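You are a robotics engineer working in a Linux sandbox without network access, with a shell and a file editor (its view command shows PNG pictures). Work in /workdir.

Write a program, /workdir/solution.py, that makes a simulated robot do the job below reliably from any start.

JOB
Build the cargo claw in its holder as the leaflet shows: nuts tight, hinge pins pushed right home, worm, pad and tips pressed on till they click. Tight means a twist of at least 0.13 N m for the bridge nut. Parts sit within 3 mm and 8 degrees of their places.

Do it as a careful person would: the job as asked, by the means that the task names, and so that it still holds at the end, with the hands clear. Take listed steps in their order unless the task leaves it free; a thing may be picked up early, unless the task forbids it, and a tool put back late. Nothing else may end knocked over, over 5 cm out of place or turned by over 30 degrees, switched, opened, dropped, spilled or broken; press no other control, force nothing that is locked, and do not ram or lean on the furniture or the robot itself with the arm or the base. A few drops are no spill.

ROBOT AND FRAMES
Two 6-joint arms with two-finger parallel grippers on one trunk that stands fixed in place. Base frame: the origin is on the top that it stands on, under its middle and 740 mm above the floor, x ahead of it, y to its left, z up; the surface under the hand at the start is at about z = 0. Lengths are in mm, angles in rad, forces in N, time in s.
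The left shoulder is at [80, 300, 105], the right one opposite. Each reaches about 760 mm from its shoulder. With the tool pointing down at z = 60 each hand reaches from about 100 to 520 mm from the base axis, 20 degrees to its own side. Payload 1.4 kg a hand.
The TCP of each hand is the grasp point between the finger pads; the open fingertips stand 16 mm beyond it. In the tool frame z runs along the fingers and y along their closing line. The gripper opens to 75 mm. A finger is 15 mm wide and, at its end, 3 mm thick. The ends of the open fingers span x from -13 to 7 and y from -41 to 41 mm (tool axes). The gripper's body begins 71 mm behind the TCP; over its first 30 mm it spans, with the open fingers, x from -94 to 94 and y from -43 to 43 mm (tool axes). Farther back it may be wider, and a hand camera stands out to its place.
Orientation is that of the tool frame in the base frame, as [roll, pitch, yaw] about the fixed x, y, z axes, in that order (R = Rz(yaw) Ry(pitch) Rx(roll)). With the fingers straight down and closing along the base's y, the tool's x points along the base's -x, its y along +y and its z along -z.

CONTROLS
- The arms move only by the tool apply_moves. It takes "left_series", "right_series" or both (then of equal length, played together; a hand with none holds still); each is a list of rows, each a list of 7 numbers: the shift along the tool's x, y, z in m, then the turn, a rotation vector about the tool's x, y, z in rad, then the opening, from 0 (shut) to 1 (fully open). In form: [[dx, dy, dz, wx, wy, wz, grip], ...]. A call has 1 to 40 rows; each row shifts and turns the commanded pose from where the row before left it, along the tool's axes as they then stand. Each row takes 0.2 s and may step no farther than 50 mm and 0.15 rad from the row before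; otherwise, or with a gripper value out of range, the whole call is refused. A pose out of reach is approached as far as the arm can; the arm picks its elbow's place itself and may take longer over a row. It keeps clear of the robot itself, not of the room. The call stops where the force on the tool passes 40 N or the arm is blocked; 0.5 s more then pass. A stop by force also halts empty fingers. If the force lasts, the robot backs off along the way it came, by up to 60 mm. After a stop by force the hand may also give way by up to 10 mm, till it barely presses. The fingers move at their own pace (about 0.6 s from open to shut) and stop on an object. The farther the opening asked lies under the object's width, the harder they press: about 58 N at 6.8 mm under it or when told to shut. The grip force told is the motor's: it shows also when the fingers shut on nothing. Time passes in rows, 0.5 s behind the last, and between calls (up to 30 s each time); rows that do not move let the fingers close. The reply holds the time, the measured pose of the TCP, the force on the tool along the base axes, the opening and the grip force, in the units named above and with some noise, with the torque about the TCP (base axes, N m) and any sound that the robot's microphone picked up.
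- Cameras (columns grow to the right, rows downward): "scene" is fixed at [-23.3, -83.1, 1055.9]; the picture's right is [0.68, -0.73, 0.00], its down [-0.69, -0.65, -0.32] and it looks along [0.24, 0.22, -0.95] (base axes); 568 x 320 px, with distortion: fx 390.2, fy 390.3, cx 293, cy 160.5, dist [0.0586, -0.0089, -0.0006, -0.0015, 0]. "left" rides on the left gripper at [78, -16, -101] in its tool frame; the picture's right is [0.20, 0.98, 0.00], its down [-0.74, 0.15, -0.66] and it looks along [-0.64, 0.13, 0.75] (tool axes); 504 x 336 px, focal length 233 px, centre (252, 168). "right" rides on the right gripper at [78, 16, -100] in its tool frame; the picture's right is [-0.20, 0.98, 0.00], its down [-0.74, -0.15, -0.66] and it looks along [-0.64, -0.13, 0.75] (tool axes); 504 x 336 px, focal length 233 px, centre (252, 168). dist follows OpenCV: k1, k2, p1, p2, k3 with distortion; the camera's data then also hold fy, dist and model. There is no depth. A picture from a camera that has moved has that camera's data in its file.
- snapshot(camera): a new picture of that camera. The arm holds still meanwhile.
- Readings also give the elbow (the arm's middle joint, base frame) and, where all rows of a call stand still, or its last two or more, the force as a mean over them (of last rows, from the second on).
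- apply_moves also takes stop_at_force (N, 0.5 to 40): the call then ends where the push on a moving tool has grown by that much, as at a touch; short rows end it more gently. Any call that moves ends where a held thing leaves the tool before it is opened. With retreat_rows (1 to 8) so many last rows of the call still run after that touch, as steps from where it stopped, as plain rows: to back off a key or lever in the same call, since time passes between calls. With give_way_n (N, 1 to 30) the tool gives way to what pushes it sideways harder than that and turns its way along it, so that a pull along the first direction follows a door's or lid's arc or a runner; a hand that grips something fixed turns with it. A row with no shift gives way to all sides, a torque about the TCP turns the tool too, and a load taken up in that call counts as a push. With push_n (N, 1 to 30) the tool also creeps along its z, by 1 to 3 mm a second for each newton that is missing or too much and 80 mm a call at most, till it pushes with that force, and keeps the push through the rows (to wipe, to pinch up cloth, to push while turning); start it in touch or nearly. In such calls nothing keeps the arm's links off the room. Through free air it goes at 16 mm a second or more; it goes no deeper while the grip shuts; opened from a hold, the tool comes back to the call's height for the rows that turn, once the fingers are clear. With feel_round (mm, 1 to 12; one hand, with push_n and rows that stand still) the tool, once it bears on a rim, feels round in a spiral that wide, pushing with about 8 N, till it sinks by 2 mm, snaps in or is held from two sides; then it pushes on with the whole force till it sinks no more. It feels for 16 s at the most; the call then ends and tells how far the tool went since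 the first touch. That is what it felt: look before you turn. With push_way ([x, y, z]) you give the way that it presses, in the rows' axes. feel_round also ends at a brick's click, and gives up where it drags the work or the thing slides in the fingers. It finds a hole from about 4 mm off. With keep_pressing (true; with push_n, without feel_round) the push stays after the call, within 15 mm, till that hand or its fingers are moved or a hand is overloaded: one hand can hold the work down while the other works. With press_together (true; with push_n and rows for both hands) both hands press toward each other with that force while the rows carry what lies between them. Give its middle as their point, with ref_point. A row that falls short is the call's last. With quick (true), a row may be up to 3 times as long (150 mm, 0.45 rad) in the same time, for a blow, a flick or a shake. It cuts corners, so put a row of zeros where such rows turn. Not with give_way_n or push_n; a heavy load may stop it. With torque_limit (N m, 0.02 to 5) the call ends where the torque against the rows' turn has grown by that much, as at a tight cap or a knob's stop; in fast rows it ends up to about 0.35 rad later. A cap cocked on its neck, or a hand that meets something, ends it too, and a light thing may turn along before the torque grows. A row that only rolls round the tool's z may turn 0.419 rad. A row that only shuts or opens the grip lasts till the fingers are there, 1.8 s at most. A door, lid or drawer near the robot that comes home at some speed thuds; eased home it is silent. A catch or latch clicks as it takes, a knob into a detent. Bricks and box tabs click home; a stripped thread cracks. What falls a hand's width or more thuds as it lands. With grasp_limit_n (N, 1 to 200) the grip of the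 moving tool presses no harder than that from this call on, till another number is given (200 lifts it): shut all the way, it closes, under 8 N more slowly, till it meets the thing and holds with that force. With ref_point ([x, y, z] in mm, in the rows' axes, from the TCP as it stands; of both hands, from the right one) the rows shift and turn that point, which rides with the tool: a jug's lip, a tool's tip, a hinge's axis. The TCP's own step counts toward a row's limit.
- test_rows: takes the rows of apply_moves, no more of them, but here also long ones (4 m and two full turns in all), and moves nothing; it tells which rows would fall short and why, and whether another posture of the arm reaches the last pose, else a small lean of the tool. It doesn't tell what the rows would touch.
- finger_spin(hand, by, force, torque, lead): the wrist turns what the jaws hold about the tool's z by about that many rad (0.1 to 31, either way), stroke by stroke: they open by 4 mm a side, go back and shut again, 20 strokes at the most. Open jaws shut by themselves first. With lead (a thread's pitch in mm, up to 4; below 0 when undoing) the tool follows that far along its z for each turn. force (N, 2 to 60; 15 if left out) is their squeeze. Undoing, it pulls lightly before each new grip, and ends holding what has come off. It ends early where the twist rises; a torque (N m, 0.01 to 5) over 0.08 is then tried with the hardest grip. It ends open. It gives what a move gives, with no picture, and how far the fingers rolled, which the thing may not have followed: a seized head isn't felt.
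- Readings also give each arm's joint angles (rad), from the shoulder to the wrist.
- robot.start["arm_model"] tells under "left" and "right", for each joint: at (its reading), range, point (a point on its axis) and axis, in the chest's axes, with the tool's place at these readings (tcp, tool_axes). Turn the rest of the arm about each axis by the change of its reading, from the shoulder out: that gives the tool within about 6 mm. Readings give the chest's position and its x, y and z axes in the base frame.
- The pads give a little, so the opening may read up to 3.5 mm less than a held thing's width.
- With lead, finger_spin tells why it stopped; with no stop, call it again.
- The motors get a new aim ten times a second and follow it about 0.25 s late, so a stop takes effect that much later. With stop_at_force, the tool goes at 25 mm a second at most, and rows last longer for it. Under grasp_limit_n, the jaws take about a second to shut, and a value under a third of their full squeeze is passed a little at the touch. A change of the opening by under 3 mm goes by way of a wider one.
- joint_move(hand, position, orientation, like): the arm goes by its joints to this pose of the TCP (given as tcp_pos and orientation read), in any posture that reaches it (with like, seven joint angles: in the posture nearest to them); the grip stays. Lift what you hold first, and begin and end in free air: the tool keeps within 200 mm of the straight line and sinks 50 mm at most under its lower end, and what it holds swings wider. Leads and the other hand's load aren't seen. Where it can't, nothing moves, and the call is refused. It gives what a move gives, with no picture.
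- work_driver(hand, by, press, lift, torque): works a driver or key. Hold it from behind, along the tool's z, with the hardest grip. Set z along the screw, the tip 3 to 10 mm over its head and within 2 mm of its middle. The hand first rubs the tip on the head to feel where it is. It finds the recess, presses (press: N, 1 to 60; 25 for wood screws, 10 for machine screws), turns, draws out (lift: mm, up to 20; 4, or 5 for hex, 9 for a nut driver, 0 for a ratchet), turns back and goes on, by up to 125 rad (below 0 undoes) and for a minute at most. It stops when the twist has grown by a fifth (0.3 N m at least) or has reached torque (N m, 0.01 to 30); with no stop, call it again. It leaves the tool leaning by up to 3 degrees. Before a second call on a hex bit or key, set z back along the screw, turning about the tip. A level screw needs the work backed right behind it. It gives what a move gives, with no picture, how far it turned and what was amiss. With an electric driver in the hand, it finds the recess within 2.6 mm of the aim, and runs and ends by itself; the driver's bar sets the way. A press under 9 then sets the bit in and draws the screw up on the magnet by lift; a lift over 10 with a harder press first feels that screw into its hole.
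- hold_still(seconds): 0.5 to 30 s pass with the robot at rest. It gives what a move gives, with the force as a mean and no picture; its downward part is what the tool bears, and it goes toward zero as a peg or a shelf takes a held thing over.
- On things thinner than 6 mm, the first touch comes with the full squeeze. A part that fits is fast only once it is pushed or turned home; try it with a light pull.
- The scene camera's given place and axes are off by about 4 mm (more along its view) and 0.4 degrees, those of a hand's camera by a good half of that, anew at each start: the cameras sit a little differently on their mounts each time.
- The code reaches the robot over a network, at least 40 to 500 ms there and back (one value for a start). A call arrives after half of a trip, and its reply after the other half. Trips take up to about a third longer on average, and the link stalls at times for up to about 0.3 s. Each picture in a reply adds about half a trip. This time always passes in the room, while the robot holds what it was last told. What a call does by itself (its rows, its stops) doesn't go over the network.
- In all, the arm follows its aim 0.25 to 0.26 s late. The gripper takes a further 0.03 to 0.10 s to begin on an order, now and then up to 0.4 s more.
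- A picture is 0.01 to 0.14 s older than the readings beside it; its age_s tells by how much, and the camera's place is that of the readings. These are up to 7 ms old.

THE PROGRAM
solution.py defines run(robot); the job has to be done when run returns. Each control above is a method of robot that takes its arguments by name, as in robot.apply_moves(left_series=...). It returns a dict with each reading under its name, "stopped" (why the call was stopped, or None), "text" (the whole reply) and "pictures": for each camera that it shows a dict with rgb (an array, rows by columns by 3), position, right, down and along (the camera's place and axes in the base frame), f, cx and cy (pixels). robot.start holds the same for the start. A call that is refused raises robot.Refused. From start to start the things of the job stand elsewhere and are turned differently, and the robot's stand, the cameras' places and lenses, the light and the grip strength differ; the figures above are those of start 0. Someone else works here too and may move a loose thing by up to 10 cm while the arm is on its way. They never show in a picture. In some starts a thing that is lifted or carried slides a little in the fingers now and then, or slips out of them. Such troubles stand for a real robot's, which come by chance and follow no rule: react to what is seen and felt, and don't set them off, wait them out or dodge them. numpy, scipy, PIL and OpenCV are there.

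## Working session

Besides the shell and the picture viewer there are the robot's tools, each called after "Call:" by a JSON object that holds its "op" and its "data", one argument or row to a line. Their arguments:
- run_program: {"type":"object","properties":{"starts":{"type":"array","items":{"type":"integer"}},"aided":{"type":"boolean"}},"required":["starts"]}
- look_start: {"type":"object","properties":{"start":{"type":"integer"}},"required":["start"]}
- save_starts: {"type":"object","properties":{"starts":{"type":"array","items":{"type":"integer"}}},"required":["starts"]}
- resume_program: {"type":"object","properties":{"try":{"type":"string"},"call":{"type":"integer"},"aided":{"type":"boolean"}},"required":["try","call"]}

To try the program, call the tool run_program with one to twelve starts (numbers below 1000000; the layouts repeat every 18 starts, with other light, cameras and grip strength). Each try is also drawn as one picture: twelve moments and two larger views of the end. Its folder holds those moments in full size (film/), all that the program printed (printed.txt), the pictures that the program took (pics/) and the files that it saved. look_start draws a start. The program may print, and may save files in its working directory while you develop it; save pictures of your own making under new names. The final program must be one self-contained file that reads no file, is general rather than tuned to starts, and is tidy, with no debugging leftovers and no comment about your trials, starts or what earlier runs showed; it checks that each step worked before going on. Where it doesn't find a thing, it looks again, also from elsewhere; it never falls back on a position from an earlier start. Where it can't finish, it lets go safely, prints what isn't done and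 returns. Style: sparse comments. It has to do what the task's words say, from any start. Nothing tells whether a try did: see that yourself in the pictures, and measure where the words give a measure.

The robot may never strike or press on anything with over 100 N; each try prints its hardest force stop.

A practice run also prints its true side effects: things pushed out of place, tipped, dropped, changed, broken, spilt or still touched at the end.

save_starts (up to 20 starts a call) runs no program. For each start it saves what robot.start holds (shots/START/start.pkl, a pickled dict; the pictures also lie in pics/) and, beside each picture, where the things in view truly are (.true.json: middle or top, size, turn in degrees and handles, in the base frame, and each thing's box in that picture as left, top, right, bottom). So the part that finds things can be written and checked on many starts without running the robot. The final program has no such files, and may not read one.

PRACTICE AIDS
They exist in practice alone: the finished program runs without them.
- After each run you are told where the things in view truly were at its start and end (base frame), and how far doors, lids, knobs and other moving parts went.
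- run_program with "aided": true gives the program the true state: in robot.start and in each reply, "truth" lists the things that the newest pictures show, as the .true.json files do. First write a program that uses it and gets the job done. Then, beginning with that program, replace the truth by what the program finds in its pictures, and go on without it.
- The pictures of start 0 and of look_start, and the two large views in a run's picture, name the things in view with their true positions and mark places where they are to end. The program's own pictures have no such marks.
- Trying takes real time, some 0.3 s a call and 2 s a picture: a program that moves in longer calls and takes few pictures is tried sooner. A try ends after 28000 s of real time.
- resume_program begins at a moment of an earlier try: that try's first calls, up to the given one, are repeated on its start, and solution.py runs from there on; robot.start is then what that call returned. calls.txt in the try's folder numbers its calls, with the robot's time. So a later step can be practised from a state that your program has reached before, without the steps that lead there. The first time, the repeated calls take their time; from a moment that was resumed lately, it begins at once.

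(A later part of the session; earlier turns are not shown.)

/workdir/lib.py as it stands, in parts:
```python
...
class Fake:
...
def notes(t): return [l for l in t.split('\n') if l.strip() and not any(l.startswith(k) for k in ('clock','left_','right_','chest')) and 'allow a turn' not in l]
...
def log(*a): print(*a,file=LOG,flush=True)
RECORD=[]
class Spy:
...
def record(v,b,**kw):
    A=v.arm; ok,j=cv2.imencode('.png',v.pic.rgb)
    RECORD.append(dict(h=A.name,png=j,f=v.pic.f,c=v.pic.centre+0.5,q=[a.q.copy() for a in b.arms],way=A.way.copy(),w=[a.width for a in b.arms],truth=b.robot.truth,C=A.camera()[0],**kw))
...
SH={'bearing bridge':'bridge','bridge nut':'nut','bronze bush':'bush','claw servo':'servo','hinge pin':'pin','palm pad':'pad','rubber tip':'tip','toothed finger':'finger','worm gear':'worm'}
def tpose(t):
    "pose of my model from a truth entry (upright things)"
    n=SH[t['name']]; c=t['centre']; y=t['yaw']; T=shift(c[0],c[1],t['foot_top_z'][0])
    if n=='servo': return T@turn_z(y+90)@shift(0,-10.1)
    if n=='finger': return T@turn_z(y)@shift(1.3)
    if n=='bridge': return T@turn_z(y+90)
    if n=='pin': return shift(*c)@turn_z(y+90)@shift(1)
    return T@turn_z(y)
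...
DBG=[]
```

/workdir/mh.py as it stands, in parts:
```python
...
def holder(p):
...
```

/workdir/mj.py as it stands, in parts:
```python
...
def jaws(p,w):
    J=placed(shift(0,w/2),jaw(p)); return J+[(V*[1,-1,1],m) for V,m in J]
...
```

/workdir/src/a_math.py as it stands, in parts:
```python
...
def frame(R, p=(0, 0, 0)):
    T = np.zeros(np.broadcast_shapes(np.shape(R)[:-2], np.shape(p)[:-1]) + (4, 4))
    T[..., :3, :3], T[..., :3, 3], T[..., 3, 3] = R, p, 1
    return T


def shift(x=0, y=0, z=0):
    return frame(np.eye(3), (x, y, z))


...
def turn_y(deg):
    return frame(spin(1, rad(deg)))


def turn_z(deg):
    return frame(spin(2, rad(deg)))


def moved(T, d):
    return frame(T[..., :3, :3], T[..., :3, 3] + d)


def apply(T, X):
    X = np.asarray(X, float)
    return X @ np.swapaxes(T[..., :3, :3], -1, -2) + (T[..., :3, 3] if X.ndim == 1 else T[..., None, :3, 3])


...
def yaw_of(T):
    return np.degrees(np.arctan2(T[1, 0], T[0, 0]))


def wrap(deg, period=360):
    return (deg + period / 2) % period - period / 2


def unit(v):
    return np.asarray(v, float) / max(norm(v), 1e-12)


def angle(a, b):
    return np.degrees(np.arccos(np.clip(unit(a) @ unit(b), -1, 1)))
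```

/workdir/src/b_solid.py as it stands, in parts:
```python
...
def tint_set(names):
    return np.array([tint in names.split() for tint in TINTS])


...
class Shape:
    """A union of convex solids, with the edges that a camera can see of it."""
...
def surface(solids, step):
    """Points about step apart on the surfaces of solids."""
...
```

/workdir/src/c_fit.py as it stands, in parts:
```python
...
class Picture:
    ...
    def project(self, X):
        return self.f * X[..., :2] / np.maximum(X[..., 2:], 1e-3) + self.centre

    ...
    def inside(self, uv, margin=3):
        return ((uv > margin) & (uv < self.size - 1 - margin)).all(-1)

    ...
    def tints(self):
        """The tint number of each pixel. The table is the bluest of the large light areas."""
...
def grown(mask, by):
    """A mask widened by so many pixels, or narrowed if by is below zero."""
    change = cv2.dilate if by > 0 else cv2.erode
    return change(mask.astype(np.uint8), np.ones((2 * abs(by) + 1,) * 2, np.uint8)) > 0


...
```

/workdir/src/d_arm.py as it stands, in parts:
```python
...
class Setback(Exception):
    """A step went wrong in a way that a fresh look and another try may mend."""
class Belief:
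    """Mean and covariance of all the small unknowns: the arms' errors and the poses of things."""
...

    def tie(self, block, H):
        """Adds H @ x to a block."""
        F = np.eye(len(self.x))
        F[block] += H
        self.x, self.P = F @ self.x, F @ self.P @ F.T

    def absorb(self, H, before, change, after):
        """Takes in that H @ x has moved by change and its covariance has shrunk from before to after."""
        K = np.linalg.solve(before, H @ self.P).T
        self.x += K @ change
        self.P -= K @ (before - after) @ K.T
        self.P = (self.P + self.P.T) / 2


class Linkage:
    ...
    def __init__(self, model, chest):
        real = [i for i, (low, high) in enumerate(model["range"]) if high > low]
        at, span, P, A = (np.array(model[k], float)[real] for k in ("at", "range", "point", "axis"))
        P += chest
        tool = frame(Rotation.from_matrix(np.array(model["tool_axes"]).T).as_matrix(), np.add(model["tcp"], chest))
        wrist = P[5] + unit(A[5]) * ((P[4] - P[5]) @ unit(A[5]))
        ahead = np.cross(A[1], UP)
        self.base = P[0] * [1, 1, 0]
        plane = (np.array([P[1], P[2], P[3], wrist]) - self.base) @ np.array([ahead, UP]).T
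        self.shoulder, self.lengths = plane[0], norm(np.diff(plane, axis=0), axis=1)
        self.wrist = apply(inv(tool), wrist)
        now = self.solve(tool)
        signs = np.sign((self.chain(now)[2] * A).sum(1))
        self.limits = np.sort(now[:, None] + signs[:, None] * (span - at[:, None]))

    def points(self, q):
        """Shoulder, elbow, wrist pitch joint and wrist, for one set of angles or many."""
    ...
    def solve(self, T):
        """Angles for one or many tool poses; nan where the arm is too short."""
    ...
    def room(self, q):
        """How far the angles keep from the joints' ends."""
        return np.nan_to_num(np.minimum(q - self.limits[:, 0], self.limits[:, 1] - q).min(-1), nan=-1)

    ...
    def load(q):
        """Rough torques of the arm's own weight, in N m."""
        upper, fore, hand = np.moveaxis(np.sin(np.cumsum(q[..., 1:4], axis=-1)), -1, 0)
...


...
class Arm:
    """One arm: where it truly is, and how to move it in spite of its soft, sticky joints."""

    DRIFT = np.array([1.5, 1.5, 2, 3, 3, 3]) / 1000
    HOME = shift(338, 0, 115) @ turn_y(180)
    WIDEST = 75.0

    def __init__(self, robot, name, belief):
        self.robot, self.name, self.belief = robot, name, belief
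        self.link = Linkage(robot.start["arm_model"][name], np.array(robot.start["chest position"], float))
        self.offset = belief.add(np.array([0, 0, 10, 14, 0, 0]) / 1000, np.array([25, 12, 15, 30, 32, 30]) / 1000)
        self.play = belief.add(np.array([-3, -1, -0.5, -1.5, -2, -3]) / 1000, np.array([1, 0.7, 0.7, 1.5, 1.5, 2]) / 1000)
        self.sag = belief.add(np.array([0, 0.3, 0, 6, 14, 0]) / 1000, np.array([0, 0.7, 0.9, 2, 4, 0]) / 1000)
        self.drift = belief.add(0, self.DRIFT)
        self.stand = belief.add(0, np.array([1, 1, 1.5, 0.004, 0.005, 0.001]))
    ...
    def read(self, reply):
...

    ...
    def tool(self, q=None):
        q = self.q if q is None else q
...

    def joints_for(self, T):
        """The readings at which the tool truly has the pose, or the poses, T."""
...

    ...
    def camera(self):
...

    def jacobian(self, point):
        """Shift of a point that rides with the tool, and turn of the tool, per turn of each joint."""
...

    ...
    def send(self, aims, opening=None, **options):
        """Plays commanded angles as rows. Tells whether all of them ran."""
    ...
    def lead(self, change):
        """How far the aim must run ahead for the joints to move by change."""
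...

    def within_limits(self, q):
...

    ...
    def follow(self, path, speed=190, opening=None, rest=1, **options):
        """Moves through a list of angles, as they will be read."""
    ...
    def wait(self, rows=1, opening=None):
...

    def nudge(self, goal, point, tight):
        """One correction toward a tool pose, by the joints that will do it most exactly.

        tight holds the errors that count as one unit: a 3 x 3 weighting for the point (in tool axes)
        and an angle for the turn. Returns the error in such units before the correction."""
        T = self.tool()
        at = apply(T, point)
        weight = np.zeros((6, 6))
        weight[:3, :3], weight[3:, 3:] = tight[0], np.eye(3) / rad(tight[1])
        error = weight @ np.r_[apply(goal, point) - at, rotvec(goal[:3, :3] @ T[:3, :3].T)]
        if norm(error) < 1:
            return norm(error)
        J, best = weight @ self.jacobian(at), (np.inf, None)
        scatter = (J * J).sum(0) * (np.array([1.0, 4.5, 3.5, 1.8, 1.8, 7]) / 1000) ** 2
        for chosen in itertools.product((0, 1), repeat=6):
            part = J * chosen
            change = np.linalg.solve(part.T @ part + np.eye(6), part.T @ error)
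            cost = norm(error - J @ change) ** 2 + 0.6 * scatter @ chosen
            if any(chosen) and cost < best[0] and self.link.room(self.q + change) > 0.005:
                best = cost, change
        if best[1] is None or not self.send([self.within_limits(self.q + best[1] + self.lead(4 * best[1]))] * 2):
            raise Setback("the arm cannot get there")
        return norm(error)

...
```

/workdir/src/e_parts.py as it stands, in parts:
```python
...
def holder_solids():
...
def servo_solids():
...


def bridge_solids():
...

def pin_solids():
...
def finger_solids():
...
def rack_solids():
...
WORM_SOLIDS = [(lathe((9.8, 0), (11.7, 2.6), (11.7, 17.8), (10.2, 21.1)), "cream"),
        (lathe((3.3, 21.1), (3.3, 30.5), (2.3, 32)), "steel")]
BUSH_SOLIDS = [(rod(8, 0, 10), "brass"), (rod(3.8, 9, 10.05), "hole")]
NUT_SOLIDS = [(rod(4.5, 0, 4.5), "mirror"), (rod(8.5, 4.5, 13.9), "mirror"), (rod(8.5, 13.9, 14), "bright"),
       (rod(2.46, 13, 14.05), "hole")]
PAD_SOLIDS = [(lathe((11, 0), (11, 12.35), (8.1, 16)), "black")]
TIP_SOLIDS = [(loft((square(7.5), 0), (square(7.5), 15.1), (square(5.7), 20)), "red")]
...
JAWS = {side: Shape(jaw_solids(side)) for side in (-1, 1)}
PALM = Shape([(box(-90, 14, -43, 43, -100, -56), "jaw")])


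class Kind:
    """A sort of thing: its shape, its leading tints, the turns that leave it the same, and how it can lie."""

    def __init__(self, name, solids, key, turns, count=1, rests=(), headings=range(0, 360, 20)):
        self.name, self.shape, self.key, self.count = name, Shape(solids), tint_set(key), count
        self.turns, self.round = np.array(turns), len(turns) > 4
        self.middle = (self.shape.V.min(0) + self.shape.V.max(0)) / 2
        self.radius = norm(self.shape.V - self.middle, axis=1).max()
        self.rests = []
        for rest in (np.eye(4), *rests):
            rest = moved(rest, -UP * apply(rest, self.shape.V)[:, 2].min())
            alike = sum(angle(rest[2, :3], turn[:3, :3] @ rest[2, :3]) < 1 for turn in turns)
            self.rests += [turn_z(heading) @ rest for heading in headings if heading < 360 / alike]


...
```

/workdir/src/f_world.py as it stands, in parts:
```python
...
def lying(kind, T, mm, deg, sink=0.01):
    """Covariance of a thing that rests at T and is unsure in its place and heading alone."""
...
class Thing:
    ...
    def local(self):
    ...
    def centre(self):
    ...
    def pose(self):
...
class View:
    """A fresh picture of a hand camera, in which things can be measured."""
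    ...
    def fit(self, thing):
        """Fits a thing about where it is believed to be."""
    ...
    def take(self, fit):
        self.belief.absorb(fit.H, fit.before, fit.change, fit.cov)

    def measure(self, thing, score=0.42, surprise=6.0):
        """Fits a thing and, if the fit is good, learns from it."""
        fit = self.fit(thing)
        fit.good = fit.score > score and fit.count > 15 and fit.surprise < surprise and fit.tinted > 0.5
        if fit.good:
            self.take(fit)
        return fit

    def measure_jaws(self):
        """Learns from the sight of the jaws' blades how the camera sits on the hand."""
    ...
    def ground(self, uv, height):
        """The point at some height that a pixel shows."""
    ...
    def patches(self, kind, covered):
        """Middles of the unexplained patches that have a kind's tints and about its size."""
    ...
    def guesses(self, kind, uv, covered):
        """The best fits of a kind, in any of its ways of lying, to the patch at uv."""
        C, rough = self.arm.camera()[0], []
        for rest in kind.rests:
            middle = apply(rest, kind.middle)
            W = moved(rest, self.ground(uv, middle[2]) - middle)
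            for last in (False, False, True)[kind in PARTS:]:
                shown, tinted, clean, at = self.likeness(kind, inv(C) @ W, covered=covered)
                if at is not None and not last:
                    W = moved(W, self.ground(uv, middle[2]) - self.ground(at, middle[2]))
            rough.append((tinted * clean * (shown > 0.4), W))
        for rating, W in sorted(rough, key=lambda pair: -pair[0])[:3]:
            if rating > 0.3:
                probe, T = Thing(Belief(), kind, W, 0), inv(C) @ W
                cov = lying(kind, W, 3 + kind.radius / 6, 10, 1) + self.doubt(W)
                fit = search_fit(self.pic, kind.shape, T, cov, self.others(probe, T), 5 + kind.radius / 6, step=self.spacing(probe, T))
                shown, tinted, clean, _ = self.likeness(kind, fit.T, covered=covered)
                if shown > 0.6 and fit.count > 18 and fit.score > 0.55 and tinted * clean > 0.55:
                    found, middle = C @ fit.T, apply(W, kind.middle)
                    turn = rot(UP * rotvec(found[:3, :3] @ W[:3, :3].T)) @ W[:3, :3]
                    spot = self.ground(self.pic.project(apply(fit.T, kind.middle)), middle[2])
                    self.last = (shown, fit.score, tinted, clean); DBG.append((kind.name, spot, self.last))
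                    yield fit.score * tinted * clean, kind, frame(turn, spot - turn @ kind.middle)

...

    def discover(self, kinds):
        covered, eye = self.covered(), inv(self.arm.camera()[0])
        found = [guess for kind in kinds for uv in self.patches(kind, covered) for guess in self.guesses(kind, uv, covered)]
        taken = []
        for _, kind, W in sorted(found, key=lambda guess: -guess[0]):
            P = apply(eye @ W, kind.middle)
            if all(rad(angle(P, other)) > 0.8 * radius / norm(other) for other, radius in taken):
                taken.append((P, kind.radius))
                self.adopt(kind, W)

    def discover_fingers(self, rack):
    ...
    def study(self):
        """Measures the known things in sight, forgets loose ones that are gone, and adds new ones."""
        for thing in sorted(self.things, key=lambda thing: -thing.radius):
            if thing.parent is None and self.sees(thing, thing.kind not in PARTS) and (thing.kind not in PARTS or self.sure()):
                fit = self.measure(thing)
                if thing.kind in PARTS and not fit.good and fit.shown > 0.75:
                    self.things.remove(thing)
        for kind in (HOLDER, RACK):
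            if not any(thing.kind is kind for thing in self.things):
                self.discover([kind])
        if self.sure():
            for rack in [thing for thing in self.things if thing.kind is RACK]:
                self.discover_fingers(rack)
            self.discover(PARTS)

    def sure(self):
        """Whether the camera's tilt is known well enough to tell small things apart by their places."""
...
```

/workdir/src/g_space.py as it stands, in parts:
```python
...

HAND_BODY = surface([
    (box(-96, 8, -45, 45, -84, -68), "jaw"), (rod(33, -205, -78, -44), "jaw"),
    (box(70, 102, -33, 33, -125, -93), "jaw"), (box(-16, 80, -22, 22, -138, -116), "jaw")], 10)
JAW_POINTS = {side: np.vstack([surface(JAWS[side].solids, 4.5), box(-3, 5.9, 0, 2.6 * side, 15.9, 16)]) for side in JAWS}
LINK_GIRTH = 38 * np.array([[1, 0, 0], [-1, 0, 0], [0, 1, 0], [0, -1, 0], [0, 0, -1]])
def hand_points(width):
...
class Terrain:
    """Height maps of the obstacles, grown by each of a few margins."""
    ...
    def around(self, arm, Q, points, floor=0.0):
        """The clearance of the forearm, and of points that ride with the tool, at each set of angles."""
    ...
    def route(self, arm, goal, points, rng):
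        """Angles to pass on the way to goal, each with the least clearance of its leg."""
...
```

```bash
cd /workdir && python3 - <<'E'
p='src/f_world.py'; s=open(p).read()
s=s.replace('''        self.belief.absorb(fit.H, fit.before, fit.change, fit.cov)

''','''        """Learns from a fit; the less so, the farther the linear model has had to stretch."""
        stretch = min(0.3, 2 * norm(fit.change[3:]) + norm(fit.change[:3]) / 300)
        self.belief.absorb(fit.H, fit.before, fit.change, fit.cov + stretch ** 2 * (fit.before - fit.cov))
        return stretch

''').replace('''        if fit.good:
            self.take(fit)
        return fit
''','''        if fit.good and self.take(fit) > 0.08 and again:
            self.measure(thing, score, surprise, False)
        return fit
''').replace("score=0.42, surprise=6.0):","score=0.45, surprise=6.0, again=True):")
s=s.replace("                    self.last = (shown, fit.score, tinted, clean); DBG.append((kind.name, spot, self.last))\n","")
s=s.replace("fit.score > 0.55 and tinted * clean > 0.55:","fit.score > 0.55 and fit.score * tinted * clean > (0.5 if kind in PARTS else 0.36):")
s=s.replace('''        found = [guess for kind in kinds for uv in self.patches(kind, covered) for guess in self.guesses(kind, uv, covered)]
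''','''        found = [guess for kind in kinds for uv in self.patches(kind, covered)
                 if near is None or norm(self.ground(uv, 10) - near) < 640 for guess in self.guesses(kind, uv, covered)]
''').replace("def discover(self, kinds):","def discover(self, kinds, near=None):")
s=s.replace('''        if self.sure():
            for rack in [thing for thing in self.things if thing.kind is RACK]:
                self.discover_fingers(rack)
            self.discover(PARTS)
''','''        for thing in list(self.things):
            if thing.kind is RACK and self.sure():
                self.discover_fingers(thing)
            if thing.kind is HOLDER and self.sure():
                self.discover(PARTS, thing.centre())
''')
open(p,'w').write(s)

p='src/d_arm.py'; s=open(p).read()
s=s.replace('''span - at[:, None]))
''','''span - at[:, None]))
        self.limits[2, 0] = 0.12
''')
s=s.replace('''    def nudge(self''','''    def push(self, force, point, rows=3):
        """Presses with a force at a point that rides with the tool and bears on something."""
        change = self.jacobian(apply(self.tool(), point))[:3].T @ force / 1000 / self.STIFFNESS
        aim = self.within_limits(self.q + change + self.lead(change / 10))
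        return self.send([self.aim + (aim - self.aim) * k / rows for k in range(1, rows + 1)] + [aim])

    def relax(self):
        return self.send([(self.aim + self.q) / 2, self.q])

    def nudge(self''').replace('''    WIDEST = 75.0
''','''    STIFFNESS = np.array([80, 80, 80, 10, 10, 10])
    WIDEST = 75.0
''')
s=s.replace('''    def tie(self''','''    def loosen(self, block, cov):
        self.P[block, block] += cov

    def tie(self''')
open(p,'w').write(s)

p='src/e_parts.py'; s=open(p).read()
a=s.index('class Kind:')
s=s[:a]+'''PINCH = np.array([0.5, 0, 10])


def pointing(heading, lean):
    """A tool that points down with its jaws' slopes toward heading, and leans that way."""
    return turn_z(heading) @ turn_y(180 - lean)


def grips(width, points, headings=(0,), cost=0.0, leans=range(-20, 46, 5)):
    """Tool poses in a part's frame, each with the part's width there and a cost."""
    return [(shift(*point) @ pointing(heading, lean) @ shift(*-PINCH), width, cost + 0.2 * k + ((lean - 10) / 35) ** 2)
            for k, point in enumerate(points) for heading in headings for lean in leans]


def folds(n, turn=turn_z):
    return [turn(360 * k / n) for k in range(n)]


class Kind:
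    """A sort of thing: its shape and leading tints, the turns that leave it the same, its grips and ways of lying."""

    def __init__(self, name, solids, key, turns, holds=(), count=1, rests=(), headings=range(0, 360, 20)):
        self.name, self.shape, self.key, self.count = name, Shape(solids), tint_set(key), count
        self.turns, self.round = np.array(turns), len(turns) > 4
        self.middle = (self.shape.V.min(0) + self.shape.V.max(0)) / 2
        self.radius = norm(self.shape.V - self.middle, axis=1).max()
        self.rests = []
        for rest in (np.eye(4), *rests):
            rest = moved(rest, -UP * apply(rest, self.shape.V)[:, 2].min())
            alike = sum(angle(rest[2, :3], turn[:3, :3] @ rest[2, :3]) < 1 for turn in turns)
            self.rests += [turn_z(heading) @ rest for heading in headings if heading < 360 / alike]
        if holds:
            holds = [hold for hold in holds if self.shape.distance(apply(hold[0], HAND_BODY)) > 2]
            self.grips, self.widths, self.costs = (np.array(column) for column in zip(*holds))
            self.points = surface(solids, 4)


HOLDER = Kind("holder", holder_solids(), "dark", folds(1), headings=range(-40, 41, 10))
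RACK = Kind("rack", rack_solids(), "wood brass", folds(2), headings=range(0, 180, 10))
SERVO = Kind("servo", servo_solids(), "dark purple", folds(1), grips(20, [(0, y, 32) for y in (10, 16, 4, 21)], (90, 270)))
WORM = Kind("worm", WORM_SOLIDS, "light", folds(24), grips(23.4, [(0, 0, 13), (0, 0, 17)]))
BUSH = Kind("bush", BUSH_SOLIDS, "brass", folds(24), grips(16, [(0, 0, 9.5)]))
BRIDGE = Kind("bridge", bridge_solids(), "blue", folds(2), grips(23.2, [(0, 0, 9.8)]))
NUT = Kind("nut", NUT_SOLIDS, "light", folds(24), grips(17, [(0, 0, 12)]), 2)
PAD = Kind("pad", PAD_SOLIDS, "dark", folds(24), grips(22, [(0, 0, 10)]))
FINGER = Kind("finger", finger_solids(), "light", folds(1),
              grips(12, [(17, 0, 51), (21, 0, 60), (11, 0, 42), (15, 0, 71), (9, 0, 82)], (0, 180))
              + grips(8, [(5, 0, 100)], (90, 270), 3), 4, headings=())
PIN = Kind("pin", pin_solids(), "orange", folds(4, turn_x), grips(12, [(-14, 0, 3.8), (-19, 0, 3.8), (-9, 0, 3.8)], (0, 180)), 4)
TIP = Kind("tip", TIP_SOLIDS, "red", folds(4), grips(15, [(0, 0, 11)]), 4)
PARTS = [SERVO, WORM, BUSH, BRIDGE, NUT, PAD, FINGER, PIN, TIP]
'''
g=open('src/g_space.py').read()
a=g.index('HAND_BODY'); b=g.index('JAW_POINTS')
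s=s.replace('PINCH = np',g[a:b]+'PINCH = np').replace('''"jaw")])


HAND_BODY''','''"jaw")])
HAND_BODY''')
open('src/g_space.py','w').write(g[:a]+g[b:])
open(p,'w').write(s)
E
cat > src/h_bench.py <<'E'
# ---------------------------------------------------------------- looking about

STANCES = np.array([turn_z(way) @ turn_y(-tilt) @ pointing(roll - way, 0) for tilt in (0, 15, 30, 45, 60)
                    for way in range(0, 360, 30 if tilt else 360) for roll in range(0, 360, 20)])
CELLS = np.moveaxis(np.mgrid[0:900:10, -1000:1000:10, 0:1][..., 0], 0, -1) + np.array([5.0, 5, 0])
NEAR, AJAR = 430, 12


class Bench:
    """The two arms, and what they know of the table."""

    def __init__(self, robot):
        self.robot, self.belief, self.rng = robot, Belief(), np.random.default_rng(1)
        self.arms = [Arm(robot, name, self.belief) for name in ("left", "right")]
        self.things, self.active = [], None
        self.seen, self.table = np.zeros(CELLS.shape[:2], bool), np.zeros(CELLS.shape[:2], bool)
        sides = [arm.tool()[1, 3] for arm in self.arms]
        self.ends = [min(sides[1] - 90, -NEAR), max(sides[0] + 90, NEAR)]

    def all(self, kind):
        return [thing for thing in self.things if thing.kind is kind]

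    def loose(self, kind):
        return [thing for thing in self.all(kind) if thing.parent is None]

    def surroundings(self):
        """Solids that stand for the camera pole, the arms' feet and all that has not been seen to be bare table."""
        solids = [rod(52, 0, 1000)] + [rod(60, 0, 150, *arm.link.base[:2]) for arm in self.arms]
        solids += [box(-300, 900, -1000, self.ends[0], 0, 1000), box(-300, 900, self.ends[1], 1000, 0, 1000)]
        if not (self.all(HOLDER) and self.all(RACK)):
            solids.append(box(150, NEAR, -1000, 1000, 0, 112))
        free = self.table | (CELLS[..., 0] < NEAR)
        for thing in self.all(HOLDER) + self.all(RACK):
            V = apply(thing.pose(), thing.shape.V)[:, 1::-1] - CELLS[0, 0, 1::-1]
            free |= grown(cv2.fillConvexPoly(np.uint8(free) * 0, cv2.convexHull(np.int32(V / 10)), 1), 2)
        free = grown(grown(free, 4), -4)
        fronts = 10 * np.argmin(np.vstack([free[:, ::2] & free[:, 1::2], np.zeros(100, bool)]), axis=0)
        return solids + [box(x, 900, y, y + 20, 0, 255) for x, y in zip(fronts, range(-1000, 1000, 20))]

    def terrain(self, arm, *without):
        solids = [apply(thing.pose(), V) for thing in self.things
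                  if thing not in without and thing is not arm.held for V, _ in thing.shape.solids]
        other = self.arms[arm is self.arms[0]]
        q = other.q if other is self.active else self.parked(other)
        links = other.link.points(q)[1:, None] + 1.2 * LINK_GIRTH
        solids += [apply(other.tool(q), hand_points(AJAR)), links.reshape(-1, 3)]
        return Terrain(self.surroundings() + solids)

    def load_points(self, arm, width):
        points = hand_points(width)[::2]
        return np.vstack([points, apply(arm.held.local(), arm.held.kind.points)]) if arm.held else points

    def parked(self, arm):
        return np.array([0.15 * np.sign(arm.link.base[1]), -0.45, 1.25, 1.6, 0, 0])

    def use(self, arm):
        """Parks the arm that worked last, if it is not this one."""
        if self.active not in (None, arm):
            self.travel(self.active, self.parked(self.active), AJAR)
        self.active = arm

    def travel(self, arm, goal, opening=None):
        self.use(arm)
        legs = self.terrain(arm).route(arm, goal, self.load_points(arm, max(arm.width, opening or 0)), self.rng)
        log("  travel", arm.name, [float(c) for _, c in legs])  #dev
        for k, (q, clear) in enumerate(legs):
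            late = k == 0 and len(legs) > 1 and clear < 20
            if not arm.follow([q], np.interp(clear, [2.5, 20], [70, 220]), None if late else opening, int(q is legs[-1][0])):
                raise Setback("the arm was stopped on its way")

    def wake(self):
        """Raises both hands, and lets each camera learn its mount from the sight of its jaws."""
        for arm in self.arms:
            rise = arm.link.solve(moved(arm.link.pose(arm.q), 70 * UP))
            parked = self.parked(arm)
            arm.follow([arm.within_limits(rise), np.r_[rise[0], parked[1:]]], rest=0)
            arm.follow([parked], rest=0)
            for opening in (arm.WIDEST, 40, AJAR):
                arm.wait(2, opening)
                View(arm, self.things).measure_jaws()

    def look(self, arm):
        """Takes a picture and learns what it shows of the table."""
        view = View(arm, self.things)
        view.study()
        eye = view.arm.camera()[0]
        P = apply(inv(eye), CELLS.reshape(-1, 3)).reshape(CELLS.shape)
        uv, covered = view.pic.project(P), view.covered()
        shown = view.pic.inside(uv) & (P[..., 2] > 0) & (norm(P, axis=2) < 1.75 * eye[2, 3])
        u, v = np.round(uv[shown]).astype(int).T
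        self.table[shown] |= ~covered[v, u] & (view.pic.tints[v, u] == 0)
        if view.sure() == bool(self.all(HOLDER)):
            self.seen[shown] |= ~grown(covered, 10)[v, u] & view.pic.inside(uv[shown], 18) & (norm(P[shown], axis=1) < 470)
        rows = CELLS[0, self.table[:60].sum(0) > 8, 1]
        self.ends = [min([self.ends[0], *rows]), max([self.ends[1], *rows])]
        return view

    def look_at(self, point, distance, arms=None, unlike=()):
        """Looks at a point from above, if possible not from the directions in unlike. Returns the view, or None."""
        choices = []
        for arm in arms or self.arms:
            spot = apply(arm.lens, distance * unit([0, -0.2, 1]))
            poses = frame(STANCES[:, :3, :3], point - STANCES[:, :3, :3] @ spot)
            Q = arm.joints_for(poses)
            keep = arm.link.room(Q) > 0.08
            keep[keep] = self.terrain(arm).around(arm, Q[keep], self.load_points(arm, arm.width), 3) >= 20
            for q, eye in zip(Q[keep], poses[keep] @ arm.lens):
                sight = unit(point - eye[:3, 3])
                cost = (angle(sight, -UP) / 30) ** 2 + 0.5 * norm((q - arm.q) * [1, 1, 1, 1, 1, 0.5]) + abs(q[4]) / 2
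                cost += 1.5 * (arm is not self.active) + sum(max(0, 4 - angle(sight, old) / 10) for old in unlike)
                choices.append((cost, arm, q, sight))
        if not choices:
            return None
        _, arm, q, sight = min(choices, key=lambda choice: choice[0])
        self.travel(arm, q, None if arm.held else AJAR)
        view = self.look(arm)
        view.sight = sight
        return view

    def search(self, centre, done, arms=None):
        """Looks over the unseen table, outward from centre, until done(). Tells whether that came about."""
        reach = np.array([norm(CELLS - arm.link.base, axis=2) for arm in arms or self.arms])
        within = (reach.min(0) < 640) & (reach.min(0) > 90) & (norm(CELLS, axis=2) > 60) & (CELLS[..., 0] < 640)
        weight = within / (1 + (norm((CELLS - centre)[..., :2], axis=2) / 300) ** 2) * (norm(CELLS - centre, axis=2) < 700)
        aimed = np.zeros_like(self.seen)
        while not done():
            wanted = weight * ~self.seen * (CELLS[..., 1] > self.ends[0] - 60) * (CELLS[..., 1] < self.ends[1] + 60)
            gain = cv2.GaussianBlur(wanted, (0, 0), 8, borderType=cv2.BORDER_CONSTANT) * (wanted > 0) * ~aimed
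            if gain.max() < 0.004:
                return False
            spot = CELLS.reshape(-1, 3)[gain.argmax()]
            aimed |= norm(CELLS - spot, axis=2) < 70
            view = any(self.look_at(spot, distance, arms) for distance in (310, 400, 230))
            log("search", spot, view, "%.3f" % gain.max(), self.ends, sorted(t.kind.name for t in self.things))  #dev
        return True

    def survey(self):
        """Finds the holder, gauges both arms on it, then finds the parts."""
        if not self.search(np.array([300.0, 0, 0]), lambda: self.all(HOLDER)):
            raise Setback("the holder was not found")
        self.holder, gauged = self.all(HOLDER)[0], []
        self.seen[:] = False
        for arm in sorted(self.arms, key=lambda arm: arm is not self.active):
            sights = []
            for distance in (200, 260, 200):
                view = self.look_at(self.holder.centre(), distance, [arm], sights)
                sights += [view.sight] if view else []
            gauged += [arm] * (len(sights) > 1)
        self.hands = gauged
        self.search(self.holder.centre(), lambda: self.all(RACK) and all(len(self.all(kind)) >= kind.count for kind in PARTS), gauged)
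E
cat >> lib.py <<'E'
def spy_views(b):
    "record every view"
    old=View.__init__
    def init(v,arm,things,pic=None):
        old(v,arm,things,pic)
        if pic is None: record(v,b,tag=sys._getframe(1).f_code.co_name,clock=b.robot.clock)
    View.__init__=init
def truth_error(b,TR):
    o=[]
    for th in b.things:
        m=[t for t in TR if SH.get(t['name'])==th.kind.name and norm(tpose(t)[:3,3]-th.pose()[:3,3])<25]
        if m:
            e=tpose(m[0])[:3,3]-th.pose()[:3,3]; dy=0 if th.kind.round else wrap(yaw_of(tpose(m[0]))-yaw_of(th.pose()),360/len(th.kind.turns) if th.kind is not PIN else 360)
            if norm(e)>3.5 or abs(dy)>4: o.append('%s e%.0f y%.0f'%(th.kind.name,norm(e),dy))
        else: o.append('%s@%s/%.0f'%(th.kind.name,th.pose()[:2,3].round().astype(int),yaw_of(th.pose())))
    return ' '.join(o)
def dump(b,name='bench.pkl'):
    r=b.robot; b.robot=None
    for a in b.arms: a.robot=None
    class P(pickle.Pickler):
        def persistent_id(s,o):
            if isinstance(o,Kind): return ('k',o.name)
            if isinstance(o,Shape):
                for k in KINDS.values():
                    if k.shape is o: return ('s',k.name)
    P(open(name,'wb')).dump(b); b.robot=r
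    for a in b.arms: a.robot=r
def undump(name,robot=None):
    class U(pickle.Unpickler):
        def persistent_load(s,p): return KINDS[p[1]] if p[0]=='k' else KINDS[p[1]].shape
    b=U(open(name,'rb')).load(); b.robot=robot
    for a in b.arms: a.robot=robot
    return b
KINDS={k.name:k for k in PARTS+[HOLDER,RACK]}
E
cat > solution.py <<'E'
import sys; sys.path.insert(0,'/workdir')
from lib import *
import traceback
def run(robot):
    robot=Spy(robot); b=Bench(robot); pickle.dump(robot.start,open('start.pkl','wb')); spy_views(b)
    try:
        b.wake(); b.survey()
    except Exception: log(traceback.format_exc(), [notes(a.text) for a in b.arms])
    log('END',robot.clock,len(RECORD),time.process_time(),[a.name for a in b.hands],b.ends,{k.name:len(b.all(k)) for k in PARTS if len(b.all(k))!=k.count},truth_error(b,[t for r in RECORD for t in r['truth'] or []]))
    pickle.dump(RECORD,open('rec.pkl','wb')); dump(b)
E
python3 -c "
from lib import *
b=Bench(Fake(1)); t=time.time(); T=b.terrain(b.arms[0]); print(time.time()-t,b.arms[0].tool(b.parked(b.arms[0]))[:3,3],[(k.name,len(k.grips),len(k.rests)) for k in PARTS]); dump(b,'/tmp/b.pkl'); undump('/tmp/b.pkl')
for A in b.arms:
  print(A.q, A.link.pose(A.within_limits(A.link.solve(moved(A.link.pose(A.q), 70 * UP))))[:3,3])
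"
```

```text
0.036803483963012695 [274.77 331.71 308.3 ] [('servo', 112, 18), ('worm', 28, 1), ('bush', 14, 1), ('bridge', 14, 9), ('nut', 14, 1), ('pad', 14, 1), ('finger', 168, 0), ('pin', 84, 18), ('tip', 14, 5)]
[-0.01  0.43  1.09  1.63  0.01 -0.01] [439.32 294.7  184.  ]
[-1.37  0.28  1.27  1.59  0.   -1.35] [  90.89 -666.13  194.6 ]
```

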